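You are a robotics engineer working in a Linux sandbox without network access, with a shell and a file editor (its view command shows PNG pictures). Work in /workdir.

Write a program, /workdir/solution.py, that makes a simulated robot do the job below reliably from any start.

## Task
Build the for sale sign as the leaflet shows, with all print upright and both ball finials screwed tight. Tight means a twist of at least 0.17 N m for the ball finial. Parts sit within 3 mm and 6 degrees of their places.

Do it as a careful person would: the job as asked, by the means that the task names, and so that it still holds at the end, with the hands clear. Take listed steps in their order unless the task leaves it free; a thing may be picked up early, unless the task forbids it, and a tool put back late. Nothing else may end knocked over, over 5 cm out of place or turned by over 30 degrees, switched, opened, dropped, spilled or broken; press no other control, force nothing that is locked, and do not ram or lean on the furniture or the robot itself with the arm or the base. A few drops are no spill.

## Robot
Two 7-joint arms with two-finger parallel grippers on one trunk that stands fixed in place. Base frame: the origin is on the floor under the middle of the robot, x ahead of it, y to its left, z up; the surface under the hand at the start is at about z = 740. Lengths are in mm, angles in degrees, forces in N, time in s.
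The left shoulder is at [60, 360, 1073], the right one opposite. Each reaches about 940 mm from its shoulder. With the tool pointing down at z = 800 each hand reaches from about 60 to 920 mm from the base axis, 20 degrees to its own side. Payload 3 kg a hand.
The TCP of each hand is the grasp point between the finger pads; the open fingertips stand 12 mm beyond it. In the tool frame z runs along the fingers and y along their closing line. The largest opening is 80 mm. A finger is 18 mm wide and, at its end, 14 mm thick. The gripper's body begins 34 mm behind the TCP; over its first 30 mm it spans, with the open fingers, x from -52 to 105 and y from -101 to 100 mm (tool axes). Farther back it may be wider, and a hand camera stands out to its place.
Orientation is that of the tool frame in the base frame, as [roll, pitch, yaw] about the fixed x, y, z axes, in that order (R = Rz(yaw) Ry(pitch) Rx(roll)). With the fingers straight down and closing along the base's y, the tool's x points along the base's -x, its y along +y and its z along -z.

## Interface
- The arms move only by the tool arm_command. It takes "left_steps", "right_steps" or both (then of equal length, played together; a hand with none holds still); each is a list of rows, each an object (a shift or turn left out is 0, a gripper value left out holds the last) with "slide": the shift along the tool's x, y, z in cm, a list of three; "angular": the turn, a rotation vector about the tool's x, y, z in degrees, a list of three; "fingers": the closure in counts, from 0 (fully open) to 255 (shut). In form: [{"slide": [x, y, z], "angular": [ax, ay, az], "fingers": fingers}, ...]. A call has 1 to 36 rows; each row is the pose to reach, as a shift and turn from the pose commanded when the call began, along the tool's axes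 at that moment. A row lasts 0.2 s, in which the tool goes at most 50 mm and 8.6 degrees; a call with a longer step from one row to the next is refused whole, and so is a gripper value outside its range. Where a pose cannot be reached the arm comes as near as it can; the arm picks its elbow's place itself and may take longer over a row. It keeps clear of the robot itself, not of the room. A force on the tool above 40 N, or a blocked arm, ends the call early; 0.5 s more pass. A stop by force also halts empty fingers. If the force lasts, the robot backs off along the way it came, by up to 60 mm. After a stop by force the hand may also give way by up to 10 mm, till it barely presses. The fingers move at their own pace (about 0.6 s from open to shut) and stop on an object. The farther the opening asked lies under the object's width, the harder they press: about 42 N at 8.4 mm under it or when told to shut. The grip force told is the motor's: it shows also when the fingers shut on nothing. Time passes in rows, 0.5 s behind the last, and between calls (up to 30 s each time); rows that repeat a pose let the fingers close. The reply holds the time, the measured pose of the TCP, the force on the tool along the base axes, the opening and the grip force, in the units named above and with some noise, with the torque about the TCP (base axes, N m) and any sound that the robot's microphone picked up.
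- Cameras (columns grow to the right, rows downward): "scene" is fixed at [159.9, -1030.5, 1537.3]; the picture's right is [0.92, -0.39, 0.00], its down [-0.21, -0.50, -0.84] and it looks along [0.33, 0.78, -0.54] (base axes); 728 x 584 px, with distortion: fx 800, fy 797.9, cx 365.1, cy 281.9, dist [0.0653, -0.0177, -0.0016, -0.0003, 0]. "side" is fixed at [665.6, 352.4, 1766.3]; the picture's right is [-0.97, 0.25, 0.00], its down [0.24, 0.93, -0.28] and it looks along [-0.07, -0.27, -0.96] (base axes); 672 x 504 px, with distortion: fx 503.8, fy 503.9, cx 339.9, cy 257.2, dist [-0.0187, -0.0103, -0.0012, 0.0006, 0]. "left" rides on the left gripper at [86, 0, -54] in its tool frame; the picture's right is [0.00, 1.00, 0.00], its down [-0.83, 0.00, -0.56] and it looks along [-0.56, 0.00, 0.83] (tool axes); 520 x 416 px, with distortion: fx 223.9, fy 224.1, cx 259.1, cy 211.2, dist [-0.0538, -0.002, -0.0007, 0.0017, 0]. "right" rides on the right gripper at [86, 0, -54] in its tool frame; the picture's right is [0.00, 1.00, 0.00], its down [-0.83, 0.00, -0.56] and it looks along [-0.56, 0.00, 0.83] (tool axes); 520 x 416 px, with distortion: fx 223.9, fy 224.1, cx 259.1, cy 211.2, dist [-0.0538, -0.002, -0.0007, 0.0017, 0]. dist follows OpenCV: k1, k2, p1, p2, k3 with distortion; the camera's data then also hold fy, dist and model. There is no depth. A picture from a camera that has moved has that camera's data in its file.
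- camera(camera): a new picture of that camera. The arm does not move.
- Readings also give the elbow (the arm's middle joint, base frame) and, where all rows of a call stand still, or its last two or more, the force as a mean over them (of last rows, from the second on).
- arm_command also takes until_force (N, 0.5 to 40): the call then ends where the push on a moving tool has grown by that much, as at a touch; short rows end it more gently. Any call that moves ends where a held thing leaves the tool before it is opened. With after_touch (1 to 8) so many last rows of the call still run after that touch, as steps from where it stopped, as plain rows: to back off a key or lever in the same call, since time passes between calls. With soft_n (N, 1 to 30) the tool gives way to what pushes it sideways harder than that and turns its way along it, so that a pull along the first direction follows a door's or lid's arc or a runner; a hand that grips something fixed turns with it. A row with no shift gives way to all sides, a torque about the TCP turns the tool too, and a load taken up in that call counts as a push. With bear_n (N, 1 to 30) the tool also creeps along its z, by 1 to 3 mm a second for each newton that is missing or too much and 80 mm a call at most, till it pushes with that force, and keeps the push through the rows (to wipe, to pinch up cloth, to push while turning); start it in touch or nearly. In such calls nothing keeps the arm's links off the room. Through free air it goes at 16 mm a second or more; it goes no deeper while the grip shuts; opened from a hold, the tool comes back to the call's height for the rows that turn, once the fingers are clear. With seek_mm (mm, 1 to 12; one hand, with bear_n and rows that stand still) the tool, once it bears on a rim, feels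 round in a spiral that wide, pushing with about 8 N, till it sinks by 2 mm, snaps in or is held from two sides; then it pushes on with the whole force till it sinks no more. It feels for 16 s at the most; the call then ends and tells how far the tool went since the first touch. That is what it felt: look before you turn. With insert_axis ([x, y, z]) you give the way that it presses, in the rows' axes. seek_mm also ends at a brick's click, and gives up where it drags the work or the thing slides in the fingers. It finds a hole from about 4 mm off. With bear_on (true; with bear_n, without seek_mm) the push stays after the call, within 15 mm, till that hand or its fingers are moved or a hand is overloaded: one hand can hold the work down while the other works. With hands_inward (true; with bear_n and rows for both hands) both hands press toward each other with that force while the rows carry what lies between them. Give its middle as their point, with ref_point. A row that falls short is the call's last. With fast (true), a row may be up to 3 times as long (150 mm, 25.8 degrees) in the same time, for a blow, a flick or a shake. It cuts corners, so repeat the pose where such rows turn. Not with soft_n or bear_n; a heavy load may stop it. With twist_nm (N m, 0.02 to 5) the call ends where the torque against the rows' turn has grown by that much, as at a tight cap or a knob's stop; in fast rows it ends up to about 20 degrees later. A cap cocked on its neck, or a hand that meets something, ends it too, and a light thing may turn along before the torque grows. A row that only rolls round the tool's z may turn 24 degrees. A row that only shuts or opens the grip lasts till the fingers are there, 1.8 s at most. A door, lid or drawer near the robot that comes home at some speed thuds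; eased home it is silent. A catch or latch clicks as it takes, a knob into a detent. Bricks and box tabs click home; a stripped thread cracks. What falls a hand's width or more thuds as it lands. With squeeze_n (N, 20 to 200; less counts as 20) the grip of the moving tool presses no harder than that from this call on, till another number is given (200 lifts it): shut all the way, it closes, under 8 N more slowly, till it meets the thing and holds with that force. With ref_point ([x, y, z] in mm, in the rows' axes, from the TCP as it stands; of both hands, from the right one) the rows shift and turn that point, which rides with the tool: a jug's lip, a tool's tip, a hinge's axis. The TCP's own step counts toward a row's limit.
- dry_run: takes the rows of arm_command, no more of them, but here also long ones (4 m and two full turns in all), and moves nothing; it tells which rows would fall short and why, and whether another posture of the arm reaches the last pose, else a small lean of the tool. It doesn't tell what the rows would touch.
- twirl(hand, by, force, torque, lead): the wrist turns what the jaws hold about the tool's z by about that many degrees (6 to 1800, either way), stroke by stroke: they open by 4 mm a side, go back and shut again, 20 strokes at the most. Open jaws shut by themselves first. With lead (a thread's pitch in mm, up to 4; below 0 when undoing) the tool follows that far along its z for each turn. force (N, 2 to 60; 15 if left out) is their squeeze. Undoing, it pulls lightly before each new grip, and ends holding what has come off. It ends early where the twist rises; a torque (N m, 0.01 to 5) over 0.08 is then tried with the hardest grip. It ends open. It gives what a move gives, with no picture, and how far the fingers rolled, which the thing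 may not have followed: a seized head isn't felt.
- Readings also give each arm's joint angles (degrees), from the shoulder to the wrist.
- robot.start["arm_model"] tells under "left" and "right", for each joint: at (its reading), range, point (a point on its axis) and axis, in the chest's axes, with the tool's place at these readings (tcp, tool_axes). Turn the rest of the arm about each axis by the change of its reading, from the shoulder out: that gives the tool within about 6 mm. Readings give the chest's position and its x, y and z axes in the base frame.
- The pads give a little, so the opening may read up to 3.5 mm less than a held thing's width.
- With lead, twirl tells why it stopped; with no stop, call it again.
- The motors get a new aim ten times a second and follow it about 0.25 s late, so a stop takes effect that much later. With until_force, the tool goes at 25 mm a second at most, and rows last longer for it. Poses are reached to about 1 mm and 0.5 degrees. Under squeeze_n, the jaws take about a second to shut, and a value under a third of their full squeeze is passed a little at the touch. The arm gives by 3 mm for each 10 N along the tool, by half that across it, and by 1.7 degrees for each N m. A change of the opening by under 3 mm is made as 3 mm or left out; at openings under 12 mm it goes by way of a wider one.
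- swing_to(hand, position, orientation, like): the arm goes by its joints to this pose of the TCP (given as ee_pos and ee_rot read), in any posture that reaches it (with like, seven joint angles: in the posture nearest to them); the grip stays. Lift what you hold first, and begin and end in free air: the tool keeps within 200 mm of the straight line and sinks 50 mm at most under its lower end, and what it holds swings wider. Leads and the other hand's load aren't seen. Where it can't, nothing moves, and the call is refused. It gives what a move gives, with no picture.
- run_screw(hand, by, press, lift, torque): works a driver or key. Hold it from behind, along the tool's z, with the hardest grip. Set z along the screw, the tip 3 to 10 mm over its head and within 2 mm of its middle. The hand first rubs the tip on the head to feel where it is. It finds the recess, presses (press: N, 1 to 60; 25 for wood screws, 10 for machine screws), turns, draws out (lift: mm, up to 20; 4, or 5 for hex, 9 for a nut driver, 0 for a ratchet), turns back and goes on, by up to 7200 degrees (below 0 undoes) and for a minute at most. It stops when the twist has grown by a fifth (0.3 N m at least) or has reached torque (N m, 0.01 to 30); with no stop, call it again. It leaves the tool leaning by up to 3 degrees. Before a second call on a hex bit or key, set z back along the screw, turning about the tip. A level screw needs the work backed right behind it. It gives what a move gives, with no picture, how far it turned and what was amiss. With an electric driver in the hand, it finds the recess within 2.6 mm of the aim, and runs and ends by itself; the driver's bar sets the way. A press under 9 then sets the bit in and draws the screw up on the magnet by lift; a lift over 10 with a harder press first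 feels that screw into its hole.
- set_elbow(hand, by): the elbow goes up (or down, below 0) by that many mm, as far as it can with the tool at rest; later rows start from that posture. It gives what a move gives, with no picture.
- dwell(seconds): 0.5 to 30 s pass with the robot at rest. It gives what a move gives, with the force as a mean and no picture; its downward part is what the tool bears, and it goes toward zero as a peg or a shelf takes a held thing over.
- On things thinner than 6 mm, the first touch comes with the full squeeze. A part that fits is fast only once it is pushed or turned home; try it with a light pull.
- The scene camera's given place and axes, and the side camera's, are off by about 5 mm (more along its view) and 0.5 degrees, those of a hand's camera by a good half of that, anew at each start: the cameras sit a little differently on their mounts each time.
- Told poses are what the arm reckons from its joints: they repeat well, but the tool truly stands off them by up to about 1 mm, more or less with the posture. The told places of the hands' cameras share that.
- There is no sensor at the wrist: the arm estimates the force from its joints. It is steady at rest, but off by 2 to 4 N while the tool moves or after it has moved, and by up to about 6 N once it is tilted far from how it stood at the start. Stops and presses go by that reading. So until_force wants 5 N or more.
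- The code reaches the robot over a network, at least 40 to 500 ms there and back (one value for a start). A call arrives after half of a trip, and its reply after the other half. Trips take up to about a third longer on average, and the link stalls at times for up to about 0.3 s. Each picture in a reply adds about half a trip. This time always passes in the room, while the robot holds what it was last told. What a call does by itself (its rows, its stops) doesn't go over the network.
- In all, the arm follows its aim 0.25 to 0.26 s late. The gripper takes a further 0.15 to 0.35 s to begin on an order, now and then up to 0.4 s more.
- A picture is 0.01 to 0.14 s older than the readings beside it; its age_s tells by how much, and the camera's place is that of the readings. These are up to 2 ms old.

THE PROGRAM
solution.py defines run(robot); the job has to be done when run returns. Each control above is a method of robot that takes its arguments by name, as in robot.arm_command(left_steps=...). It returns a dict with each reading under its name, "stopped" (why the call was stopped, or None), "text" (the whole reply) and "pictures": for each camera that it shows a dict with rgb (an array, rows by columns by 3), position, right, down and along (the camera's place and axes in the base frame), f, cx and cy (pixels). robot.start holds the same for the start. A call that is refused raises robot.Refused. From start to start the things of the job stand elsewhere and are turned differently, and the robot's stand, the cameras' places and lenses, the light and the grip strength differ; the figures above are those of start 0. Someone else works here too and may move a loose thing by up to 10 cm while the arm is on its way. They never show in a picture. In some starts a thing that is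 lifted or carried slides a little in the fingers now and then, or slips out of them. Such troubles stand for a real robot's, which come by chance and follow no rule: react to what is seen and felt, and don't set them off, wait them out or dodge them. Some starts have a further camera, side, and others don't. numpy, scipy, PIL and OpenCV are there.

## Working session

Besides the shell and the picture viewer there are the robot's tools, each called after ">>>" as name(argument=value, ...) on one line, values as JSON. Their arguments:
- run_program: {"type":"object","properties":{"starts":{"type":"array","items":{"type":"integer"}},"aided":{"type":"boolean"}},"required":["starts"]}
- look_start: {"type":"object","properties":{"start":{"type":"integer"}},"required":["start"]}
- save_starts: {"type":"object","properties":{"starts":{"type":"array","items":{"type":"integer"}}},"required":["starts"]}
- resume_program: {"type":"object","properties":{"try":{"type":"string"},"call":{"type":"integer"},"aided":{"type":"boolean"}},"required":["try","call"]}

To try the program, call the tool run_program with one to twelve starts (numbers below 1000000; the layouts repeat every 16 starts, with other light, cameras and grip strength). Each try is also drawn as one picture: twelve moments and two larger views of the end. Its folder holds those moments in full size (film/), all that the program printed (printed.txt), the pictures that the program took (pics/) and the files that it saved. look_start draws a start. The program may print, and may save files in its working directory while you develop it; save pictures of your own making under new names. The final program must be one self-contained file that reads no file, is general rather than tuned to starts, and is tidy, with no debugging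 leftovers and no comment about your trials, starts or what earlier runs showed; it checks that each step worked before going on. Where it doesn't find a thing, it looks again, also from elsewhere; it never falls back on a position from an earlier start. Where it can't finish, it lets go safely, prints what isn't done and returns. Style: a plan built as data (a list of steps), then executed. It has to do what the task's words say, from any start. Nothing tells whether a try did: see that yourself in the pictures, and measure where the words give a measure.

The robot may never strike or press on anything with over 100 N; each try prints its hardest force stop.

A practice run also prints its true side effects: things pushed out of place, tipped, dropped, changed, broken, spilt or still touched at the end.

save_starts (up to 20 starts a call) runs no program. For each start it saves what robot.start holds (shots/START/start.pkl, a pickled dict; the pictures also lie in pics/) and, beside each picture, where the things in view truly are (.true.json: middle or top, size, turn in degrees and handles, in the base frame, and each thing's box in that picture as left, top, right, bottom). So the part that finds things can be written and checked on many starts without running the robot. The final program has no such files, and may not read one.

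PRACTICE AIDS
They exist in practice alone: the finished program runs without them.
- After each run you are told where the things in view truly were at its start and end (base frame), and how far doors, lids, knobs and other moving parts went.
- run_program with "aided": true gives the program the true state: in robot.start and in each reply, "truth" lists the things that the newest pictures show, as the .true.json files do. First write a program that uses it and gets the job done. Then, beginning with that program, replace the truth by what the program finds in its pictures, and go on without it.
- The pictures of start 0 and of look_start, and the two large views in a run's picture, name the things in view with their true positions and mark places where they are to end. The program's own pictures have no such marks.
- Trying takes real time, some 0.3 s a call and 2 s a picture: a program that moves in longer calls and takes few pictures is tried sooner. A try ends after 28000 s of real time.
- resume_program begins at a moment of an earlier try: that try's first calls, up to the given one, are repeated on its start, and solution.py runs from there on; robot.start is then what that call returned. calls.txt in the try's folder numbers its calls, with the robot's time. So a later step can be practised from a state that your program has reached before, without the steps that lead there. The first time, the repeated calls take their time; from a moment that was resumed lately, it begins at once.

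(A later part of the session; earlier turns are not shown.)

```bash
cd /workdir; cat src/h_builder.py | head -330
```

```text
# ---------------------------------------------------------------- getting about and looking

PARK = (330, 600, TRANSIT)
ASIDE = (470, 360, TRANSIT)
# Poses for looking over the table, for the left arm: x, y, z, yaw and lean.
SURVEY = [(440, 420, 1110, 0, 0), (660, 430, 1110, 0, 0), (660, 170, 1110, 0, 0), (440, 100, 1110, 0, 0),
          (720, 110, 1100, 180, -25), (770, 380, 1100, 180, -25)]
SECOND_SURVEY = [(480, 300, 1080, 0, -30), (540, 20, 1080, 0, -30), (620, 60, 1080, 180, -10), (830, 240, 1090, 180, -35),
                 (620, 440, 1080, 180, -10)]


def points_of(kind, at):
    return carry(at @ kind.boxes[0], np.vstack([CORNERS, CORNERS / 2]))


class Crew:
    """The two arms, with what they hold and what they know. Takes them about and has them look."""

    def __init__(self, robot):
        self.robot, self.arms = robot, {side: Arm(robot, side) for side in ("left", "right")}
        self.scene = Scene({side: inv(arm.at) @ told_pose(robot.start["pictures"][side]) for side, arm in self.arms.items()})
        self.planner = Planner({side: arm.chain for side, arm in self.arms.items()}, self.scene.things)
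        self.tones = {}                 # how the table last looked to each camera
        self.lost = {}                  # the parts that have to be looked for, and where each was last
        self.held = self.hold = None    # the part in a hand, and the Choice with which it is held

    def holding(self):
        """The arm that holds a part; the part's pose is brought up to date."""
        if self.held:
            arm = self.arms[self.hold.side]
            self.held.pose = arm.at @ inv(self.hold.grip)
            return arm

    def lose(self, part):
        self.lost[part], part.pose, part.fitted, part.steps = part.pose, None, False, ()
        if part is self.held:
            self.held = self.hold = None

    def widest(self, part, tool, openings):
        """The first of these openings at which the fingers touch nothing."""
        gaps = clearance(tool @ hand_boxes(np.minimum(openings, 80))[:, :6], self.planner.obstacles(part)[1:])
        return min(80, next((opening for opening, gap in zip(openings, gaps) if gap > 2), openings[-1]))

    def let_go(self):
        arm, part, width = self.holding(), self.held, self.hold.width
        self.held = self.hold = None
        arm.grip(self.widest(part, arm.at, width + np.array([14, 9, FINGER_ROOM])))
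        arm.lift(50, until_force=20)

    # ---- getting about

    def rise(self, arm):
        """Takes a hand straight up out of the work."""
        if arm.aim[2, 3] > TRANSIT - 25:
            return
        load = self.held.boxes() if arm is self.holding() else NO_BOXES
        height = max(self.planner.sky() - bounds(np.concatenate([arm.hand(), load]))[0][:, 2].min(), 0)
        hover = moved(arm.aim, height * UP)
        if len(load):
            snug = clearance(load[None], self.planner.obstacles(self.held)[1:])[0] < 0
            if not arm.lift(height if snug else min(height, 25), until_force=15):
                part = self.held
                self.let_go()
                self.lose(part)
                raise Trouble(f"the {part.name} is caught")
        arm.follow(line(arm.aim, hover) + line(hover, self.planner.perches(arm.side, hover[None])[0]))

    def park(self, arm):
        """Takes an arm to its own side, with a part no farther than the table goes; tells whether it got there."""
        home = pose(arm.own(*(ASIDE if arm.width else PARK)), pointing(arm.own(0, 45, 0)[1]))
        if apart(arm.at, home)[0] < 20:
            return True
        self.rise(arm)
        return arm.swing(home) or arm.draw_back() and arm.swing(home)

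    def use(self, side):
        """One arm, with the other out of its way."""
        arm, other = self.arms[side], self.arms[other_side(side)]
        if not (self.park(other) or self.park(arm) and self.park(other)):
            raise Hitch("the arms are in each other's way")
        return arm

    def travel(self, arm, reach):
        self.rise(arm)
        if not (arm.swing(reach.perch, reach.joints) or self.park(arm) and arm.swing(reach.perch, reach.joints)):
            self.planner.shunned.append(reach.tool)
            raise Hitch(f"the {arm.side} arm cannot swing to its place")

    # ---- looking

    def look(self, arm):
        self.holding()
        picture = self.robot.camera(camera=arm.side)["pictures"][arm.side]
        blinds = np.concatenate([arm.hand()[:6], [arm.at @ PALM], self.arms[other_side(arm.side)].boxes()])
        view = View(picture, arm.side, arm.at, self.scene.mounts, blinds, self.scene.boxes(), self.tones.get(arm.side))
        self.tones[arm.side] = view.table_tone
        compare(self, arm, blinds)  #DEV
        return view

    def free_sides(self):
        return [side for side in ("right", "left") if not self.held or side != self.hold.side]

    def tour(self, stations):
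        """Views from high over the table."""
        views = []
        for side in self.free_sides():
            arm = self.use(side)
            self.rise(arm)
            arm.grip(80)
            views += [self.look(arm) for x, y, z, yaw, lean in stations if arm.swing(pose(arm.own(x, y, z), pointing(yaw, lean)))]
        return views

    def visit(self, arm, lookout):
        """Takes an open hand to a lookout; tells whether it got there."""
        self.rise(arm)
        if arm.opening < 75:
            arm.grip(80)
        return arm.swing(lookout.perch, lookout.joints) and arm.follow(line(arm.aim, lookout.hover) + line(lookout.hover, lookout.tool, 25))

    def circle(self, points, distance, *seen, sides=None):
        """Views of some points from above and from several sides. The things `seen` are those looked at."""
        blinds = self.scene.boxes(*seen)
        plans = [(side, list(itertools.islice(self.planner.lookouts(side, points, distance, 55, blinds), 3)))
                 for side in sides or self.free_sides()]
        views = []
        for side, lookouts in sorted(plans, key=lambda plan: sum(lookout.cost - 40 for lookout in plan[1])):
            if len(views) < 3:
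                views += [self.look(self.arms[side]) for lookout in lookouts if self.visit(self.use(side), lookout)]
        return views

    def close_views(self, part, at):
        return self.circle(points_of(part.kind, at), 170 + part.kind.size.max() / 3, part)

    def survey(self):
        """Finds all things, and how the cameras sit on the hands."""
        scene = self.scene
        for stations in (SURVEY, SURVEY + SECOND_SURVEY, SURVEY + SECOND_SURVEY):
            for thing in scene.things:
                thing.pose = None
            views, missing = self.tour(stations), ["base"]
            if "base" not in scene.survey(views, "base", "leaflet"):
                for side in self.arms:
                    views += self.circle(points_of(scene.base.kind, scene.base.pose), 380, scene.base, sides=[side])
                missing = scene.survey(views, "rack", "stand", *LOOSE) if scene.calibrate(views) else missing
            log('SURVEY missing',missing,{k:(m[:3,3].round(1),rotvec(m[:3,:3]).round(2).tolist()) for k,m in scene.mounts.items()})  #DEV
            if not missing:
                self.planner.clutter = clutter_in(views, scene.boxes())
                scene.note_backdrops(views)
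                return
        raise Lost("not found: " + ", ".join(missing))

    def measure(self, part, rough):
        """Takes a close look at a part that is about at a pose; tells whether it is there."""
        scene, views = self.scene, self.close_views(part, rough)
        for step in pending(scene.things):
            seat = scene.base.pose @ pose(step.seat)
            if isinstance(step, Fit) and step.part == part.name and misfit(part.kind, rough, seat)[0] < 25:
                if scene.seated(part, [view for view in views if scene.anchor(view, seat @ part.kind.boxes)], seat):
                    part.pose, part.fitted, part.steps = seat, True, (step,)
                    return True
        part.pose = scene.identify(part, views, rough) if views else None
        if part.pose is None:
            return False
        if part.holder and not np.less(misfit(part.kind, part.pose, self.lost.get(part, rough)), (8, 10)).all():
            part.holder = None
        return True

    def take_stock(self):
        """Looks over the table anew, and hunts for the parts that are not where they were."""
        scene, views = self.scene, []
        for stations in (SURVEY, SECOND_SURVEY, SURVEY):
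            views = views[-12:] + self.tour(stations)
            missing = [holder for holder in scene.named("base", "rack", "stand")
                       if not scene.follow(holder, views) and len(scene.group(holder)) > 1]
            for part in scene.parts():
                if part is not self.held and not scene.shows(part, views) and not scene.shows(part, self.close_views(part, part.pose)):
                    self.lose(part)
            for part, last in list(self.lost.items()):
                if any(self.measure(part, rough) for rough in scene.traces(part, views, last)):
                    del self.lost[part]
            missing += self.lost
            if not missing:
                return
        raise Lost("not found: " + ", ".join(thing.name for thing in missing))

    def watch(self, later, dip):
        """Has the free hand watch the held part, which is going to move to a pose. Returns the arms that see it."""
        arm, part = self.holding(), self.held
        observer = self.arms[other_side(arm.side)]
        there = later @ self.hold.grip
        postures = arm.chain.solve(there[None], arm.joints[None])[0][0], arm.joints
        busy = np.concatenate([link_boxes(arm.chain, joints) for joints in postures]
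                              + [between(there, moved(arm.at, 60 * UP), share) @ hand_boxes(60) for share in (0, 0.3, 0.6, 1)])
        points = points_of(part.kind, part.pose @ pose((0, 0, -8), np.diag((1, 1, min(1, 70 / part.kind.size[2])))))
        blinds = np.concatenate([self.scene.boxes(part, *self.scene.named("rod")), arm.boxes()])
        for distance in 150 + part.kind.size.max() / 2.5, 330:
            lookouts = self.planner.lookouts(observer.side, points, distance, dip + distance // 300 * 15, blinds, busy, arm.at[:3, 1])
            for lookout in itertools.islice(lookouts, 4):
                log('   lookout',round(lookout.cost,1),carry(inv(arm.at),carry(lookout.tool,LENS)))  #DEV
                if self.visit(observer, lookout):
                    return [observer, arm]
        self.park(observer)
        return [arm]

    def gauge(self, watchers, at_sign=False):
        """Measures how the held part sits between the fingers."""
        arm, part, before = self.holding(), self.held, self.hold.grip
        views = [self.look(watcher) for watcher in watchers]
        if at_sign and not self.scene.align(views, part.boxes()):
            self.planner.shunned += [watcher.at for watcher in watchers]
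            raise Trouble("the sign is not where it was")
        match = self.scene.in_hand(part, views, arm.at, self.hold.width)
        if match.score() < SEEN:
            self.planner.shunned += [watcher.at for watcher in watchers]
            raise Trouble(f"the {part.name} is not seen between the fingers")
        d = inv(arm.at) @ match.pose @ self.hold.grip  #DEV
        log('   gauge',d[:3,3],rotvec(d[:3,:3]),'s',round(match.score(),2),round(match.agreement,2),round(match.support,2))  #DEV
        part.pose, self.hold = match.pose, self.hold._replace(grip=inv(match.pose) @ arm.at)
        if max(apart(before, self.hold.grip)) > 7:
            raise Hitch(f"the {part.name} has slid between the fingers")

    def confirm(self, part, place, views):
        """Makes sure that a part sits at a place of the sign; if the views leave a doubt, by a close look."""
        scene = self.scene
        part.pose = scene.base.pose @ place
        if scene.seated(part, views, part.pose):
            return True
        views = [view for view in self.close_views(part, part.pose) if scene.anchor(view, part.boxes())]
        return scene.seated(part, views, part.pose)


# ---------------------------------------------------------------- doing the work

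TIGHT = 0.25            # N m
THREAD = 1.25           # mm a turn
MOST_TROUBLES = 8       # in one step of the plan
MOST_MOVES = 24
# Where to try for a hole, off the place at which it is seen: along the part, across it, and its two ends across in opposite ways.
NUDGES = [(0, 0, 0), (0, 0, 0), (0, 0.7, 0), (0, -0.7, 0), (0.7, 0, 0), (-0.7, 0, 0), (0, 0, 0.65), (0, 0, -0.65),
          (0.6, 0.7, 0), (-0.6, -0.7, 0), (0.6, -0.7, 0), (-0.6, 0.7, 0), (0, 1.3, 0), (0, -1.3, 0), (1.4, 0, 0), (-1.4, 0, 0)]


def nudges(kind):
    return [flat(x, y, 0, 0 if kind.round else min(np.degrees(2 * ends / kind.size[0]), 2)) for x, y, ends in NUDGES]


class Builder(Crew):
    """Carries out the plan, looking before and after each move of a part."""

    def __init__(self, robot):
        super().__init__(robot)
        self.site = None        # where the base still has to go
        self.awkward = []       # parts that are to be set within easy reach as soon as that can be done

    # ---- picking and placing

    def take(self, part, choice):
        """Picks a part up."""
        arm, reach = self.use(choice.side), choice.reach
        log('TAKE',part.name,choice.side,round(choice.cost),'w',choice.width,choice.grip[:3,3],'z',choice.grip[:3,2],'tilt',round(np.degrees(np.arccos(-reach.tool[2,2].clip(-1,1)))))  #DEV
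        self.travel(arm, reach)
        self.planner.shunned.append(reach.tool)
        way = unit(UP - reach.tool[2, 1] * reach.tool[:3, 1])
        above = moved(reach.tool, 60 * way)
        arm.grip(self.widest(part, above, [80, 60, 40, choice.width + 8]))
        views = [self.look(arm)]
        arm.go(max(reach.hover, moved(above, 20 * UP), key=lambda at: at[2, 3]))
        arm.ease_to(above)
        shift = self.scene.sighted(part, views + [self.look(arm)], reach.tool)
        if shift is None:
            self.lose(part)
            raise Trouble(f"the {part.name} is not where it was")
        tool = shift @ reach.tool
        arm.grip(self.widest(part, tool, choice.width + np.array([24, 16, 10, FINGER_ROOM])))
        arm.ease_to(moved(tool, 20 * way))
        skimming = np.ptp(carry(inv(tool) @ part.boxes()[0], CORNERS)[:, 2]) < 9
        arm.go(moved(tool, -3 * skimming * way), 3, until_force=6 if skimming else 8)
        grasped = (arm.at - tool)[:3, 3] @ way < 2.5
        if grasped:
            arm.grip(0)
            grasped = arm.pinches(choice.width)
        if not grasped:
            arm.grip(self.widest(part, tool, choice.width + np.array([16, 10, FINGER_ROOM])))
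            arm.go(moved(arm.aim, 40 * way), until_force=20)
            self.lose(part)
            raise Trouble(f"the fingers have missed the {part.name}")
        self.planner.shunned.pop()
        arm.width, part.holder = choice.width, None
        self.held, self.hold = part, choice._replace(cost=0.0, grip=choice.grip @ pose((inv(tool) @ arm.at)[:3, 3] * (1, 0, 1)))
        self.rise(arm)

    def present(self, reach, height):
        """Brings the held part to a height over its place, with the other hand watching. Returns the arms that see it."""
        arm = self.use(self.hold.side)
        self.travel(arm, reach)
        over = moved(reach.part, height * UP) @ self.hold.grip
        high, later = max(moved(reach.hover, 25 * UP), over, key=lambda at: at[2, 3]), reach.tool @ inv(self.hold.grip)
        arm.go(high)
        if not arm.go(over, until_force=10):
            arm.lift(25)
        watchers = self.watch(later, 30)
        if watchers == [arm]:
            arm.go(moved(high, 30 * UP), until_force=10)
            watchers = self.watch(later, 20)
        return watchers

    def set_down(self, reach):
        """Sets the held part on the table."""
        part, arm = self.held, self.holding()
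        self.gauge(self.present(reach, 25))
        arm.ease_to(moved(reach.part, 10 * UP) @ self.hold.grip)
        arm.lift(-16, 2, until_force=5)
        self.let_go()
        if not self.measure(part, reach.part):
            part.pose = reach.part
            self.lose(part)
            raise Trouble(f"the {part.name} has not stayed where it was set down")

    def hand_over(self, reach, choice):
        """Gives the held part to the other hand."""
        part, giver, taker = self.held, self.use(self.hold.side), self.arms[choice.side]
        self.travel(giver, reach)
        self.gauge(self.watch(reach.part, 15))
        tool = part.pose @ choice.grip
        if room_between(self.hold, [choice])[0] < 0.5 or apart(tool, choice.reach.tool)[1] > 15:
            return
        back = tool @ pose((0, 0, -STAND_OFF))
        self.travel(taker, choice.reach._replace(perch=back, tool=reach.tool))
```

```bash
cd /workdir; cat src/h_builder.py | tail -n +331; cat src/g_arm.py
```

```text
        self.planner.shunned.append(reach.tool)
        taker.grip(min(choice.width + 14, 80))
        taker.go(tool @ pose((0, 0, -70)), 20)
        grasped = taker.go(tool, until_force=8)
        if grasped:
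            taker.grip(0)
        if not (grasped and taker.pinches(choice.width)):
            taker.grip(min(choice.width + 14, 80))
            taker.go(back, 15)
            raise Trouble(f"the {taker.side} hand has missed the {part.name}")
        self.planner.shunned.pop()
        width, self.hold, taker.width = self.hold.width, choice._replace(cost=0.0), choice.width
        giver.grip(min(width + 14, 80))
        giver.go(giver.aim @ pose((0, 0, -60)), until_force=14)
        giver.go(giver.aim @ pose((0, 0, 60 - STAND_OFF)), 20)
        taker.follow([taker.aim])

    def above(self, place, height):
        """The tool's pose at which the held part is at some height over a place of the sign."""
        return moved(self.scene.base.pose @ place, height * UP) @ self.hold.grip

    def headroom(self, place, step):
        """How far above its place the hand has to let go of the held part."""
        site = Site((self.scene.base.pose @ place)[None], np.zeros(1), step.slide)
        for _, reach in self.planner.with_grips(self.held, [self.hold], site, -1.5):
            return (reach.tool - self.above(place, 0))[2, 3]
        raise Hitch(f"the hand cannot take the {step.part} to its seat")

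    def enter(self, place, step, watchers):
        """Gets the foot of the held part into the mouth of its seat; tells whether that worked."""
        arm, part = self.holding(), self.held

        def inside():
            foot = carry(inv(self.scene.base.pose @ place) @ part.pose, frame(*part.kind.size[:2], 0))
            log('   poke',nudge[:2,3],round(yaw_of(nudge),1),'foot',foot.mean(0)-(0,0,step.depth),round(foot[:,2].max()-step.depth,1))  #DEV
            return foot[:, 2].max() < step.depth - 1.6
        for nudge in nudges(part.kind):
            self.headroom(place, step)
            arm.land(self.above(place @ nudge, step.depth + 2.5))
            arm.lift(-7.5, 1.2, until_force=5)
            self.holding()
            if step.feel and not inside():
                arm.seek()
            self.gauge(watchers, True)
            if inside():
                return True
            arm.lift(7, 4)
        return False

    def sink(self, place, step):
        """Lowers the held part from the mouth as far as the hand can follow; tells whether that worked."""
        arm, height = self.holding(), self.headroom(place, step)
        end = self.above(place, height)[2, 3]
        for nudge in nudges(self.held.kind)[1:9]:
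            if arm.at[2, 3] < end + 12 or arm.lift(end + 8 - arm.at[2, 3], until_force=7):
                arm.lift(end - arm.at[2, 3] - 3 * (height < 0.1), 2, until_force=6)
            left = arm.at[2, 3] - end
            log('   sink','left',round(left,1),'height',round(height,1))  #DEV
            if left < 2.2:
                return True
            if step.feel:
                arm.seek()
            else:
                arm.go(self.above(place @ nudge, height + left + 1.5), 1.5, until_force=10)
        return False

    def insert(self, reach, step):
        """Puts the held part into its seat and lets go of it."""
        part, arm, place = self.held, self.holding(), inv(self.scene.base.pose) @ reach.part
        watchers = self.present(reach, step.depth + 14)
        self.gauge(watchers, True)
        self.headroom(place, step)
        arm.ease_to(self.above(place, step.depth + 7))
        self.gauge(watchers, True)
        if not (self.enter(place, step, watchers) and self.sink(place, step)):
            self.planner.shunned.append(reach.tool)
            raise Trouble(f"the {part.name} does not go in")
        self.let_go()
        part.pose = self.scene.base.pose @ place
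        views = [self.look(watcher) for watcher in watchers]
        self.scene.align(views, part.boxes())
        self.rise(watchers[0])
        if not self.confirm(part, place, views):
            self.lose(part)
            raise Trouble(f"the {part.name} does not sit in its seat")
        part.fitted, part.steps = True, (step,)

    def fetch(self, part, choice, end):
        """Slides a lying round part nearer."""
        arm, reach = self.use(choice.side), choice.reach
        log('FETCH',part.name)  #DEV
        self.travel(arm, reach)
        arm.go(reach.hover, opening=50)
        arm.ease_to(moved(reach.tool, 20 * UP))
        if arm.go(reach.tool, 3, until_force=8):
            arm.grip(0)
            arm.go(end, 6, until_force=10)
            arm.grip(50)
        arm.lift(30, 10)
        rough = moved(part.pose, (end - reach.tool)[:3, 3])
        if not self.measure(part, rough):
            part.pose = rough
            self.lose(part)
            raise Trouble(f"the {part.name} has rolled away")

    # ---- making room

    def clear(self, part):
        """Brings an awkward part nearer or to the open table, if it can be got at now; tells whether it did."""
        planner = self.planner
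        at, keep_free = (planner.base.pose, NO_BOXES) if self.site is None else (self.site, planner.sweep(self.site))
        bearable = AWKWARD if self.site is None and planner.spare("post") else 3 * AWKWARD
        starts = [start for start in planner.choices(part, [site_of(part)]) if start.reach.cost < bearable]
        ways = list(planner.relays(part, starts, *planner.outlook(part, at), keep_free, 2 * REGRIP_COST)) if starts else []
        if ways:
            start, move = min(ways, key=lambda way: way[0].cost + way[1].cost)
            self.take(part, start)
            self.set_down(move.reach)
            self.awkward.remove(part)
            return True
        pull = planner.fetch(part)
        if pull and pull[0].cost < 30:
            self.fetch(part, *pull)
            return True
        return False

    def haul(self):
        """Slides the base to its site by the two rods."""
        base, arms, hauls = self.scene.base, list(self.arms.values()), self.planner.hauls(self.site)
        if not hauls:
            self.site = None
            return
        log('HAUL')  #DEV
        for arm in arms:
            self.park(arm)
        for arm in arms:
            self.travel(arm, hauls[arm.side])
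        grips = [inv(base.pose) @ hauls[arm.side].tool for arm in arms]
        if not self.scene.align([self.look(arm) for arm in arms], base.boxes()):
            raise Trouble("the base is not where it was")
        start, shares = base.pose, np.linspace(0, 1, 37)[1:]
        together(arms, [[between(arm.aim, hauls[arm.side].hover, share) for share in shares[3::4]] for arm in arms], 40)
        if together(arms, [[between(arm.aim, start @ grip, share) for share in shares[2::3]] for arm, grip in zip(arms, grips)]):
            for arm in arms:
                arm.grip(0)
        if all(arm.pinches(8) for arm in arms):
            together(arms, [[between(start, self.site, share) @ grip for share in shares] for grip in grips])
            at = between(*(arm.at @ inv(grip) for arm, grip in zip(arms, grips)), 0.5)
            shift_along(self.scene.things, base, flat(*at[:2, 3], TABLE, yaw_of(at)))
        for arm in arms:
            arm.grip(40)
        together(arms, [[moved(arm.aim, 150 * share * UP) for share in shares[3::4]] for arm in arms])
        if not self.scene.follow(base, self.circle(points_of(base.kind, base.pose), 380, *self.planner.sign())):
            raise Trouble("the base is not where it was slid")
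        if np.less(apart(base.pose, self.site), (10, 4)).all():
            self.site = None

    def review(self):
        """Notes which loose parts lie in the base's way or will be hemmed in."""
        planner = self.planner
        self.awkward = planner.hemmed_in(planner.base.pose if self.site is None else self.site)
        if self.site is not None:
            self.awkward += [part for part in planner.loose() if part not in self.awkward
                             and clearance(part.boxes()[None], planner.sweep(self.site), 20.0)[0] < 15]
        log('AWKWARD',[p.name for p in self.awkward])  #DEV

    def make_room(self, step):
        """Does one thing that makes room for the steps to come, if any is due; tells whether it did."""
        if self.held:
            if self.held.name == step.part and self.site is None:
                return False
            self.put_away()
            return True
        self.awkward = [part for part in self.awkward if not part.fitted and (part.name != step.part or self.site is not None)]
        if any(self.clear(part) for part in list(self.awkward)):
            return True
        if self.site is not None:
            self.haul()
            return True
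        return False

    def put_away(self):
        move = self.planner.put_away(self.held, self.hold)
        if not move:
            raise Lost(f"there is no place for the {self.held.name}")
        self.set_down(move.reach)

    # ---- the steps of the plan

    def fit(self, step):
        """Takes a part one stage nearer to its seat."""
        planner, seat = self.planner, self.planner.seat(step)
        if not self.held:
            routes = [(part, choice) for part in planner.spare(step.part) if (choice := planner.route(part, seat))]
            if routes:
                return self.take(*min(routes, key=lambda route: route[1].cost))
            for part in planner.spare(step.part):
                if pull := planner.fetch(part):
                    return self.fetch(part, *pull)
            self.lose(planner.spare(step.part)[0])
            raise Trouble(f"no arm has a way to bring the {step.part}")
        self.holding()
        move = planner.onward(self.held, self.hold, seat)
        log('MOVE',move and (move.goal,round(move.cost),round(np.degrees(np.arccos(-move.reach.tool[2,2].clip(-1,1)))),move.taker and (move.taker.grip[:3,3],move.taker.grip[:3,2],move.taker.width)))  #DEV
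        if not move:
            self.put_away()
        elif move.goal == "seat":
            self.insert(move.reach, step)
        elif move.goal == "hand":
            self.hand_over(move.reach, move.taker)
        else:
            self.set_down(move.reach)

    def screw(self, step):
        """Turns a finial down its rod till it is tight."""
        part = next(thing for thing in self.scene.things if PLAN[PLAN.index(step) - 1] in thing.steps)
        side, reach = self.planner.upright_reach(part, part.pose, 14)
        arm, tight = self.use(side), False
        self.travel(arm, reach)
        arm.go(reach.hover, opening=45)
        arm.ease_to(reach.tool)
        for _ in range(6):
            reply = self.robot.twirl(hand=side, by=1800, force=20, torque=TIGHT, lead=THREAD)
            arm.note(reply)
            tight = "rose to the torque" in reply["text"]
            if tight or (reach.tool - arm.at)[2, 3] > 14:
                break
        log('   screwed',tight,(arm.at-reach.tool)[:3,3])  #DEV
        arm.grip(45)
        arm.lift(45, 10)
        set_on = part.pose
        if not (tight and self.confirm(part, pose(step.seat), [])):
            part.pose = set_on
            raise Trouble(f"the {part.name} is not tight")
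        part.steps += (step,)

    def inspect(self):
        """Looks the finished sign over; a part that has not stayed in its seat is to be fitted anew."""
        base = self.scene.base
        views = self.circle(carry(base.pose, frame(300, 100, 60)), 330, *self.planner.sign())
        views = [view for view in views if self.scene.anchor(view, base.boxes())]
        for part in self.scene.parts():
            if not self.confirm(part, inv(base.pose) @ part.pose, views):
                self.lose(part)
        if self.lost:
            raise Trouble("a part has not stayed in its seat")

    def advance(self, step):
        if step is None:
            self.inspect()
        elif isinstance(step, Screw):
            self.screw(step)
        elif not self.make_room(step):
            self.fit(step)

    def recover(self):
        """Gets the hands out of the work after a surprise, and learns anew how things stand."""
        for _ in range(3):
            try:
                arm = self.holding()
                if arm and not arm.width:
                    self.lose(self.held)
                for arm in sorted(self.arms.values(), key=lambda arm: bool(arm.width)):
                    self.park(arm)
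                self.take_stock()
                return self.review()
            except Trouble as trouble:
                log('TROUBLE again',trouble)  #DEV
        raise Lost("the table cannot be looked over")

    def build(self):
        """Works through the plan, and last of all looks the sign over."""
        self.survey()
        site = Siting(self.planner).best()
        self.site = None if site is self.scene.base.pose else site
        log('SITE',(site-self.scene.base.pose)[:2,3],wrapped(yaw_of(site)-yaw_of(self.scene.base.pose)))  #DEV
        self.review()
        moves, troubles, reason = Counter(), Counter(), "a step makes no headway"
        while True:
            step = next(iter(pending(self.scene.things)), None)
            moves[step] += 1
            try:
                self.advance(step)
                if step is None:
                    return
            except Hitch as hitch:
                log('HITCH',hitch)  #DEV
                reason = hitch
            except Trouble as trouble:
                log('TROUBLE',trouble)  #DEV
                reason = trouble
                troubles[step] += 1
                self.recover()
            if troubles[step] > MOST_TROUBLES or moves[step] > MOST_MOVES:
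                raise Lost(str(reason))

    def finish(self):
        """Lays down what is still held and takes the hands away."""
        for _ in range(4):
            with contextlib.suppress(Trouble, Lost):
                if self.held and self.holding().width:
                    self.put_away()
        for arm in self.arms.values():
            with contextlib.suppress(Trouble):
                self.park(arm)


def run(robot):
    robot = Spy(robot)  #DEV
    builder = Builder(robot)
    robot.builder = builder  #DEV
    try:
        builder.build()
    except (Trouble, Lost) as reason:
        left = [f"{type(step).__name__.lower()} {step.part}" for step in pending(builder.scene.things)]
        print(f"Stopped: {reason}. Not done: {', '.join(left) or 'the last check'}.")
    builder.finish()


# ---------------------------------------------------------------- the arms

def counts(opening):
    return int(round(255 * (1 - opening / 80)))


def line(start, end, step=40.0):
    """Poses from start to end, no more than step apart."""
    length, angle = apart(start, end)
    rows = int(max(length / step, angle / min(8, step))) + 1
    return [between(start, end, row / rows) for row in range(1, rows + 1)]


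class Arm:
    """One arm with its last readings. `aim` is the pose that it was told to hold."""

    def __init__(self, robot, side):
        self.robot, self.side, self.chain = robot, side, Chain(robot.start, side)
        self.width = None       # of the part in its fingers
        self.note(robot.start)

    def note(self, reply, path=None):
        """Takes in the reply to a move along a path; tells whether the hand got to its end."""
        rot = Rotation.from_euler("xyz", reply[self.side + "_ee_rot"], degrees=True)
        self.at, self.stopped = pose(reply[self.side + "_ee_pos"], rot.as_matrix()), reply["stopped"]
        self.joints, self.opening = np.array(reply[self.side + "_joint angles"]), reply[self.side + "_opening"]
        arrived = bool(path) and not self.stopped and max(apart(path[-1], self.at)) < 4
        if path and "on the row's line" in reply["text"]:
            passed = np.array([at for a, b in zip([self.aim] + path, path) for at in [a] + line(a, b, 0.2)])
            self.aim = passed[np.linalg.norm(passed[:, :3, 3] - self.at[:3, 3], axis=1).argmin()]
        else:
            self.aim = path[-1] if arrived else self.at
        if self.width and ("left the tool" in reply["text"] or not self.pinches(self.width)):
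            self.width = None
            raise Trouble(f"the part has slipped out of the {self.side} hand")
        return arrived

    def pinches(self, width):
        return max(width - 3.6, 1.5) < self.opening < width + 2

    def rows(self, path, opening=None):
        fingers = {} if opening is None else {"fingers": counts(opening)}
        return [{"slide": (step[:3, 3] / 10).tolist(), "angular": rotvec(step[:3, :3]).tolist(), **fingers}
                for step in inv(self.aim) @ np.array(path)]

    def follow(self, path, opening=None, **options):
        """Moves along the poses; tells whether it got to the last."""
        return all(self.note(self.robot.arm_command(**{self.side + "_steps": self.rows(piece, opening)}, **options), piece)
                   for piece in (path[first:first + 36] for first in range(0, len(path), 36)))

    def go(self, target, step=40.0, **options):
        return self.follow(line(self.aim, target, step), **options)

    def lift(self, height, step=40.0, **options):
        return self.go(moved(self.aim, height * UP), step, **options)

    def ease_to(self, target):
        """Goes to a pose among the things, gently enough to stop at a touch."""
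        if not self.go(target, until_force=14):
            raise Trouble(f"the {self.side} hand is stopped on its way")

    def land(self, target, run_up=6.0):
        """Comes down on a pose exactly, allowing for what the arm stands off its aim on such a way."""
        aim = target
        for _ in range(3):
            above = moved(aim, run_up * UP)
            if not self.follow(line(self.aim, above, 5) + line(above, aim, 2), until_force=8):
                return
            error = target @ inv(self.at)
            if np.linalg.norm((target - self.at)[:2, 3]) < 0.3 and apart(target, self.at)[1] < 0.2:
                return
            aim = error @ aim

    def seek(self):
        """Feels round for a hole under the held part."""
        rows = self.rows([self.aim] * 2)
        self.note(self.robot.arm_command(**{self.side + "_steps": rows}, bear_n=8, seek_mm=2.5,
                                         insert_axis=(-self.aim[2, :3]).tolist()))

    def grip(self, opening):
        self.width = None
        self.follow([self.aim], opening)

    def swing(self, target, joints=None, splits=2):
        """Goes to a pose high above the table by the joints, if need be in several stages."""
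        joints = self.chain.solve(target[None])[0][0] if joints is None else joints
        angles = Rotation.from_matrix(target[:3, :3]).as_euler("xyz", degrees=True)
        try:
            return self.note(self.robot.swing_to(hand=self.side, position=target[:3, 3].tolist(),
                                                 orientation=angles.tolist(), like=joints.tolist()), [target])
        except self.robot.Refused:
            half = (self.joints + joints) / 2
            stage = self.chain.frames(half)[3]
            stage[2, 3] = max(stage[2, 3], TRANSIT)
            return splits > 0 and self.swing(stage, half, splits - 1) and self.swing(target, joints, splits - 1)

    def draw_back(self):
        """Goes straight toward its own side for a stretch; tells whether it got anywhere."""
        start, way = self.at, (np.array(self.own(420, 400, 0)) - self.at[:3, 3]) * (1, 1, 0)
        self.go(moved(self.aim, unit(way) * min(np.linalg.norm(way), 220)))
        return apart(start, self.at)[0] > 20

    def hand(self):
        return self.at @ hand_boxes(self.opening)

    def boxes(self):
        return np.concatenate([self.hand(), link_boxes(self.chain, self.joints)])

    def own(self, x, y, z):
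        """A place on this arm's side of the table."""
        return x, y * np.sign(self.chain.shoulder[1]), z


def together(arms, paths, opening=None, **options):
    """Moves both arms at once along paths of equal length; tells whether they got to the ends."""
    reply = arms[0].robot.arm_command(**{arm.side + "_steps": arm.rows(path, opening) for arm, path in zip(arms, paths)}, **options)
    return all([arm.note(reply, path) for arm, path in zip(arms, paths)])
```

```bash
cd /workdir; cat src/f_scene.py src/e_views.py
```

```text
# ---------------------------------------------------------------- what is where

GOOD = 0.5
FREE_PLAY = (4, 4, 4, 5, 5, 5)


def misfit(kind, at, seat):
    """How far a part's middle is from where it is when seated, and by what angle it is turned."""
    return min((apart(at @ kind.centre, seat @ spin @ kind.centre) for spin in kind.turns), key=lambda off: off[1])


def preferred(expected, rival):
    """The expected match, unless its rival fits clearly better."""
    return rival if rival.support > 1.1 * expected.support + 0.03 else expected


class Scene:
    """What is known about the things on the table."""

    def __init__(self, mounts):
        self.things = [Thing(name, fitted=True) for name in ("base", "rod", "rod")]
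        self.things += [Thing(name) for name in ["rack", "stand", "leaflet"] + [s.part for s in PLAN if isinstance(s, Fit)]]
        for thing in self.named(*KEPT):
            thing.holder = self.named(KEPT[thing.name][0])[0]
        self.base, self.mounts = self.things[0], mounts
        self.backdrops = {}     # for each colour of the parts, where else it shows

    def named(self, *names):
        return [thing for name in names for thing in self.things if thing.name == name]

    def known(self, *but):
        return [thing for thing in self.things if thing.pose is not None and thing not in but]

    def boxes(self, *but):
        return np.concatenate([NO_BOXES] + [thing.boxes() for thing in self.known(*but)])

    def body(self, thing, at=None):
        return Body(thing.kind, thing.pose if at is None else at, self.boxes(thing))

    def match(self, thing, views, play, at=None, pivot=None):
        return Match([self.body(thing, at)], views, play, pivot)

    def parts(self):
        """The known parts, but for those that are built in for good."""
        return [thing for thing in self.known() if any(thing.name == step.part for step in PLAN)
                and not (thing.steps and self.covered(thing))]

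    def group(self, holder):
        """The base, the rack or the stand, and all that it holds."""
        return [holder] + [thing for thing in self.known(holder) if thing.holder is holder or thing.fitted and holder.fitted]

    # ---- at the start

    def find(self, thing, views):
        """Looks for a thing that rests on the table in its usual way, and for all that it holds."""
        contents = [other for other in self.things if other.holder is thing]
        rot = {"finial": turn("y", 90), "leaflet": turn("x", LEAFLET_LEAN)}.get(thing.name, np.eye(3))
        for match in search(thing.kind, thing.kind.resting(rot), views, self.boxes()):
            if match.score() > SEEN and clearance((match.pose @ thing.kind.boxes[:1])[None], self.boxes())[0] > -5:
                thing.pose = match.pose
                if sum(self.find_kept(one, views) - SEEN for one in contents) >= 0:
                    return
                for one in thing, *contents:
                    one.pose = None

    def find_kept(self, thing, views):
        """Puts a thing in that free place of its holder at which it is seen best; returns how well."""
        holder, foot = thing.holder, KEPT[thing.name][1]
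        taken = [other.pose[:2, 3] for other in self.group(holder)[1:]]
        places = [holder.pose @ pose((x, y, foot)) for x, y in PLACES[holder.name]]
        places = [at for at in places if all(np.linalg.norm(at[:2, 3] - other) > 20 for other in taken)]
        scores = [self.match(thing, views, (2, 2, 0, 0, 0, 0), at).slide(axes=(0, 1)).score() for at in places]
        thing.pose = places[np.argmax(scores)]
        return max(scores)

    def survey(self, views, *names):
        """Looks for those of the named things that have not been found yet; returns what is still missing."""
        for thing in self.named(*names):
            if thing.pose is None:
                self.find(thing, views)
        return [thing.name for thing in self.named(*names) if thing.pose is None]

    def calibrate(self, views):
        """Fits the base and the cameras' mounts to the views together; tells whether they all agree."""
        for side in {view.side for view in views}:
            self.mounts[side] = moved(self.mounts[side], mount_error([view for view in views if view.side == side]))
        match = self.match(self.base, views, (20, 20, 0, 0, 0, 20)).snap(self.mounts)
        self.base.pose = match.pose
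        for rod, x in zip(self.named("rod"), RODS):
            rod.pose = match.pose @ pose((x, 40, 16))
        return match.agreement > 0.85

    def note_backdrops(self, views):
        self.backdrops = {colour: backdrop(views, colour, self.boxes()) for colour in {KINDS[step.part].colour for step in PLAN}}

    # ---- later on

    def follow(self, holder, views):
        """Finds the base, the rack or the stand again, with all that it holds; tells whether that worked."""
        group, last, guesses = self.group(holder), holder.pose, [holder.pose]
        for everywhere in (False, True):
            if everywhere:
                found = search(holder.kind, holder.kind.resting(np.eye(3)), views, self.boxes(*group))
                guesses = [match.pose @ spin for match in found for spin in holder.kind.turns]
            matches = []
            for guess in guesses:
                shift_along(self.things, holder, guess)
                matches.append(Match([self.body(thing) for thing in group], views, (12, 12, 0, 0, 0, 6)).slide().slide(0.25).snap())
            best = max(matches, key=Match.score, default=None)
            log('   follow',holder.name,best and (round(best.score(),2),round(best.agreement,2),best.motion[:2,3]))  #DEV
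            if best and best.score() > SEEN and best.agreement > 0.6:
                shift_along(self.things, holder, best.pose)
                return True
        shift_along(self.things, holder, last)
        return False

    def shows(self, thing, views):
        """Whether the views show a thing where it is known to be."""
        return self.match(thing, views, (3, 3, 0, 0, 0, 2)).slide().score() > SEEN

    def covered(self, part):
        """Whether a fitted part is screwed on or lies under a later one."""
        later = [thing.boxes() for thing in self.known(part) if thing.steps and PLAN.index(thing.steps[0]) > PLAN.index(part.steps[0])]
        return len(part.steps) > 1 or clearance(moved(part.boxes(), 6 * UP)[None], np.concatenate([NO_BOXES, *later]))[0] < -1

    def anchor(self, view, focus):
        """Corrects a view's camera so that it agrees with the sign, most of all near some boxes; tells whether it does."""
        view.fix = np.eye(4)
        match = Match([self.body(thing) for thing in self.group(self.base)], [view], (2.5, 2.5, 2.5, 0.3, 0.3, 0.3),
                      pose(focus[0, :3, 3], view.camera()[:3, :3]), focus).slide(1.5, (0, 1)).snap()
        shift = carry(match.motion, focus[0, :3, 3]) - focus[0, :3, 3]
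        log('   anchor',view.side,shift,'s',round(match.score(),2),round(match.agreement,2),round(match.support,2))  #DEV
        if np.linalg.norm(shift) > 5 or match.score() < 2 * SEEN:
            return False
        view.fix = inv(match.motion)
        return True

    def align(self, views, focus):
        """Makes views agree with the sign, which is taken to stand where the last has it; tells whether any shows it."""
        if self.anchor(views[-1], focus):
            motion, spot = inv(views[-1].fix), focus[0, :3, 3]
            twist = np.r_[(carry(motion, spot) - spot)[:2], 0, 0, 0, yaw_of(motion)]
            shift_along(self.things, self.base, twisted(twist, pose(spot)) @ self.base.pose)
        return any([self.anchor(view, focus) for view in views])

    def sighted(self, part, views, tool):
        """How a hand that comes for a part has to shift sideways and turn; None if the part is not as it was known."""
        pivot = flat(*part.middle(), np.degrees(np.arctan2(-tool[0, 1], tool[1, 1])))
        twist = 0 if part.kind.round and abs(part.pose[2, 2]) > 0.9 else min(6, 200 / part.kind.size.max())
        near = self.match(part, views, (0, 3, 0, 0, 0, twist), pivot=pivot).slide(1.3, (1, 5)).snap()
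        others = [part.pose] + [pivot @ flat(0, 0, 0, 180) @ inv(pivot) @ part.pose] * (part.name == "finial")
        rival = max(self.match(part, views, (14, 14, 0, 0, 0, 2 * twist), at, pivot).slide().snap().score() for at in others)
        log('   sighted',(inv(pivot)@near.motion@pivot)[:2,3],round(yaw_of(near.motion),1),'s',round(near.score(),2),round(near.agreement,2),'rival',round(rival,2))  #DEV
        return near.motion if near.score() > max(2 * SEEN, 0.7 * rival) else None

    def in_hand(self, part, views, tool, width):
        """The best match for a held part, which may have slid or turned between the fingers."""
        def fitted(angle, span):
            at = twisted(np.array([0, 0, 0, 0, angle, 0]), tool) @ part.pose
            match = self.match(part, views, (slip, 1.5, slip, wobble, slip, wobble), at, tool)
            return match.slide(1, (1,)).slide(span, (0, 2, 4)).slide(0.7, (1,)).slide(0.25, (0, 2, 4)).snap()
        facing = [view for view in views if abs(unit(view.eye() - part.middle()) @ tool[:3, 1]) > 0.2]
        edge_on = width < 10 and not self.match(part, facing, FREE_PLAY).outlines()
        slip, wobble = 0.1 if edge_on else 5, 2 if width > 30 else 0.5
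        near, far = fitted(0, 0.3), fitted(0, 2)
        if not edge_on and (max(near.support, far.support) < GOOD or far.support > near.support + 0.1 or part.name == "finial"):
            far = max([far] + [fitted(angle, 2) for angle in (-12, 12, -25, 25, -40, 40, -55, 55, -70, 70)], key=lambda match: match.support)
        return preferred(near, far)

    def closely(self, part, views, at):
        """The best match for a part near a pose, free to shift and turn in every way."""
        match = self.match(part, views, FREE_PLAY, at, at @ part.kind.centre)
        return match.slide(2, (0, 2, 4)).slide(1, (1, 3, 5)).slide(0.5, (0, 1, 2)).snap()

    def seated(self, part, views, seat):
        """Whether the views show a part in a seat."""
        near = self.match(part, views, np.full(6, 0.6), seat, seat @ part.kind.centre).snap()
        match = preferred(near, self.closely(part, views, seat))
        off, angle = misfit(part.kind, match.pose, seat)
        angle = np.degrees(np.arccos(match.pose[2, 2].clip(-1, 1))) if part.kind.round else angle
        log('   seated',part.name,(inv(seat@part.kind.centre)@match.pose@part.kind.centre)[:3,3],round(angle,1),'s',round(match.score(),2),round(match.agreement,2),'near',round(near.support,2),round(match.support,2))  #DEV
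        return match.score() > SEEN and off < 2.4 and angle < 5

    def clues(self, part, views):
        return [Clues(view, part.kind, self.known(part), self.backdrops[part.kind.colour]) for view in views]

    def traces(self, part, views, last):
        """Rough poses at which a lost part may be, the likeliest first."""
        clues = self.clues(part, views)
        found = [swarm(clues, part.kind, (last @ part.kind.centre)[:3, 3], [last])]
        found += [swarm(clues, part.kind, spot) for spot in likely_spots(clues, part.kind, np.r_[[TABLE_TOP], self.boxes(part)])]
        found.sort(key=lambda trace: -trace[1])
        log('   traces',part.name,[((at@part.kind.centre)[:3,3],round(float(share),2)) for at,share in found])  #DEV
        middles = np.array([(at @ part.kind.centre)[:3, 3] for at, _ in found])
        return [at for k, (at, share) in enumerate(found)
                if share > 0.08 and (np.linalg.norm(middles[:k] - middles[k], axis=1) > 15).all()]

    def identify(self, part, views, rough):
        """The pose of a part as close views show it, the right way round; or None."""
        kind, blinds = part.kind, self.boxes(part)
        rough, share = swarm(self.clues(part, views), kind, (rough @ kind.centre)[:3, 3], [rough])
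        spins = [spin for spin in BOX_TURNS if abs(abs(spin) @ kind.size - kind.size).max() < 11]
        shapes = {tuple(abs(spin) @ kind.size) + (spin[2, 2] * (part.name == "finial"),): spin for spin in spins}
        matches = [self.closely(part, views, rough @ kind.centre @ pose(rot=spin) @ inv(kind.centre)) for spin in shapes.values()]
        match = max(matches, key=lambda match: match.score() * match.agreement)
        log('   identify',part.name,round(float(share),2),[(round(m.score(),2),round(m.support,2)) for m in matches])  #DEV
        if share < 0.1 or match.score() < SEEN:
            return None
        spins = [np.eye(3)] + [spin for spin in spins if abs(abs(spin) @ kind.size - kind.size).max() < 5]
        ways = [match.pose @ kind.centre @ pose(rot=spin) @ inv(kind.centre) for spin in spins]
        log('   print',[round(float(print_agreement(kind,at,views,blinds))*1000) for at in ways])  #DEV
        return self.settled(part, views, max(ways, key=lambda at: print_agreement(kind, at, views, blinds)))

    def settled(self, part, views, at):
        """A measured pose, made exact if the part rests plainly on the table or on top of the base or a holder."""
        kind = part.kind
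        if kind.round and abs(at[2, 2]) < 0.7:
            at = at @ pose(rot=turn("z", np.degrees(np.arctan2(at[2, 1], at[2, 0]))))
        k = abs(at[2, :3]).argmax()
        up = at[:3, k] * np.sign(at[2, k])
        level = spun(np.degrees(np.cross(up, UP))) @ at[:3, :3]
        x, y, z = (at @ kind.centre)[:3, 3]
        for height in (0, 20, 24, 28):
            rest = kind.resting(level, x, y, TABLE + height)
            off = abs(carry(rest @ kind.boxes[0], CORNERS) - carry(at @ kind.boxes[0], CORNERS))[:, 2].max()
            if off < (3.5 if height == 0 else 1.9):
                return self.match(part, views, (2, 2, 0, 0, 0, 3), rest).snap().pose
        return at


# ---------------------------------------------------------------- pictures

PALM = box((-15, 13), (-104, 104), (-70, -34))
PAD_CORNER = (9.0, 48.75, -4.8)        # of an open finger, on the camera's side
TABLE_SPOTS = np.array(list(itertools.product(range(330, 900, 8), range(-560, 560, 8), [TABLE])))

# A colour is a range in each of four tones. These are logarithms, measured against the table top.
Colour = namedtuple("Colour", "red blue light cool", defaults=[(-9, 9)] * 4)
COLOURS = {
    "foreign": Colour(red=(0.06, 9)),
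    "wood": Colour(red=(0.05, 0.21), blue=(-0.3, -0.06), light=(-1.2, 9)),
    "black": Colour(red=(-0.28, -0.03), blue=(0.12, 0.4), light=(-9, -0.55)),
    "grey": Colour(red=(-0.22, 0.0), blue=(0.03, 0.38), light=(-1.2, 0.25), cool=(0.2, 9)),
    "white": Colour(red=(-0.22, 0.0), blue=(0.02, 0.38), light=(-0.5, 9), cool=(0.13, 9)),
    "navy": Colour(red=(-0.62, 0.02), blue=(0.36, 9), light=(-9, 0)),
    "red": Colour(red=(0.36, 9), blue=(-0.2, 0.3)),
    "green": Colour(red=(-9, -0.2), blue=(-0.4, 0.08)),
    "teal": Colour(red=(-9, -0.32), blue=(0.1, 0.5)),
    "yellow": Colour(red=(-0.05, 0.16), blue=(-9, -0.4)),
    "gold": Colour(red=(0.02, 0.26), blue=(-1.1, -0.33), light=(-1.4, 9)),
    "orange": Colour(red=(0.22, 0.55), blue=(-9, -0.22)),
}
PRINTED = ("navy", "red", "green", "teal", "yellow", "orange")     # gaps in these are letters and lines
SOFTNESS = Colour(0.05, 0.05, 0.2, 0.06)


def told_pose(picture):
    """The pose of the camera that a picture tells."""
    left, _, right = np.linalg.svd(np.array([picture[key] for key in ("right", "down", "along")]).T)
    return pose(picture["position"], left @ right)


class View:
    """A picture that a hand took at the pose `tool`. `mounts` holds how each camera sits on its hand.

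    The arms' own boxes, `blinds`, are left out. Colours are measured against the table top
    between the `known` things, or, where too little of it is seen, against `table_tone`.
    """

    def __init__(self, picture, side, tool, mounts, blinds, known=NO_BOXES, table_tone=None):
        self.side, self.tool, self.mounts, self.blinds, self.fix = side, tool, mounts, blinds, np.eye(4)
        self.focal = np.array([picture["f"], picture.get("fy", picture["f"])])
        self.centre = np.array([picture["cx"], picture["cy"]])
        self.lens = np.array(picture.get("dist", np.zeros(5)), float)
        self.rgb = cv2.GaussianBlur(picture["rgb"].astype(np.float32), (0, 0), 0.6)
        self.free = 1 - cv2.dilate(self.cover(blinds), np.ones((7, 7)))
        red, green, blue = np.moveaxis(np.log(self.rgb + 8), -1, 0)
        tones = np.dstack([red - green, blue - green, (red + green + blue) / 3, blue - red])
        spots = self.project(TABLE_SPOTS)
        spots = spots[self.sees(spots) & (self.sample(self.cover(known), spots) == 0)]
        self.table_tone = np.median(self.sample(tones, spots), 0) if len(spots) > 150 or table_tone is None else table_tone
        self.tones = tones - self.table_tone
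        self.light = np.ascontiguousarray(self.tones[..., 2])
        self.tones[..., 1] -= 0.2 * self.light.clip(0, 0.35)
        self.tones[..., 3] -= 0.25 * self.light.clip(-0.3, 0.35)
        self.maps = {}

    def camera(self):
        return self.fix @ self.tool @ self.mounts[self.side]

    def eye(self):
        return self.camera()[:3, 3]

    def rays(self, step):
        """The lines of sight of every step-th pixel."""
        rows, columns = np.mgrid[step // 2:self.rgb.shape[0]:step, step // 2:self.rgb.shape[1]:step]
        bent = (np.dstack([columns, rows]) - self.centre) / self.focal
        straight = cv2.undistortPoints(bent.reshape(-1, 1, 2), np.eye(3), self.lens).reshape(bent.shape)
        return unit(np.dstack([straight, np.ones(rows.shape)])) @ self.camera()[:3, :3].T

    def project(self, points):
        """Pixels of points, also well outside the picture."""
        local = (points - self.eye()) @ self.camera()[:3, :3]
        x, y = np.moveaxis(local[..., :2] / np.maximum(local[..., 2:], 1e-3), -1, 0)
        k1, k2, p1, p2, k3 = self.lens
        r2 = np.minimum(x * x + y * y, 3.0)
        gain = 1 + r2 * (k1 + r2 * (k2 + r2 * k3))
        near = r2 < 3
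        bent = np.stack([x * gain + near * (2 * p1 * x * y + p2 * (r2 + 2 * x * x)),
                         y * gain + near * (2 * p2 * x * y + p1 * (r2 + 2 * y * y))], -1)
        return np.clip(bent * self.focal + self.centre, -5000, 5000)

    def sample(self, image, pixels, smooth=cv2.INTER_LINEAR):
        """Values of an image at pixels; 0 outside of it."""
        rows = pixels.reshape(-1, 2).astype(np.float32)
        rows = np.pad(rows, ((0, -len(rows) % 512 or 512), (0, 0))).reshape(-1, 512, 2)
        values = cv2.remap(image, rows, None, smooth).reshape(-1, *image.shape[2:])
        return values[:pixels.size // 2].reshape(pixels.shape[:-1] + image.shape[2:])

    def sees(self, pixels):
        return self.sample(self.free, pixels, cv2.INTER_NEAREST) > 0

    def frames(self, pixels):
        return ((pixels > 4) & (pixels < np.array(self.rgb.shape[1::-1]) - 5)).all(-1)

    def colour(self, name):
        """How much each pixel is of a colour, from 0 to 1."""
        if name not in self.maps:
            low, high = np.array(COLOURS[name], np.float32).T
            inside = np.minimum(self.tones - low, high - self.tones) / np.float32(SOFTNESS)
            tint = (inside.min(-1) / 2 + 0.5).clip(0, 1)
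            self.maps[name] = cv2.morphologyEx(tint, cv2.MORPH_CLOSE, np.ones((5, 5))) if name in PRINTED else tint
        return self.maps[name]

    def cover(self, boxes):
        """The pixels that boxes take up."""
        mask = np.zeros(self.rgb.shape[:2], np.uint8)
        for one in boxes:
            corners = carry(one, CORNERS)
            points = corners[:, None] + np.linspace(0, 0.5, 5)[:, None, None, None] * (corners - corners[:, None])
            points = points[(points - self.eye()) @ self.camera()[:3, 2] > 5]
            if len(points):
                cv2.fillConvexPoly(mask, cv2.convexHull(self.project(points).round().astype(np.int32)), 1)
        return mask


def mount_error(views):
    """By how much a camera sits off its mount, told by where it sees the rims of the open fingers' black pads."""
    along = np.linspace(2.5, 13, 8)[:, None]
    rim = np.vstack([along * (0, 0, 1), along * (-1, 0, 0)]) + PAD_CORNER
    finger, pad = (np.vstack([rim + (0, off, 0), (rim + (0, off, 0)) * (1, -1, 1)]) for off in (0.7, -0.7))
    grid = np.array(list(itertools.product(np.linspace(-1, 1, 15), repeat=3))) * (7, 7, 12)
    grid, best = grid @ views[0].mounts[views[0].side][:3, :3].T, np.zeros(3)
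    for span in (1, 0.25, 0.06):
        shifts, score = best + span * grid, 0.0
        for view in views:
            light, dark = (view.sample(view.rgb.mean(-1), view.project(carry(view.tool, points - shifts[:, None])))
                           for points in (finger, pad))
            score += ((light - dark) / (light + dark + 20)).sum(1)
        best = shifts[score.argmax()]
    return best
```

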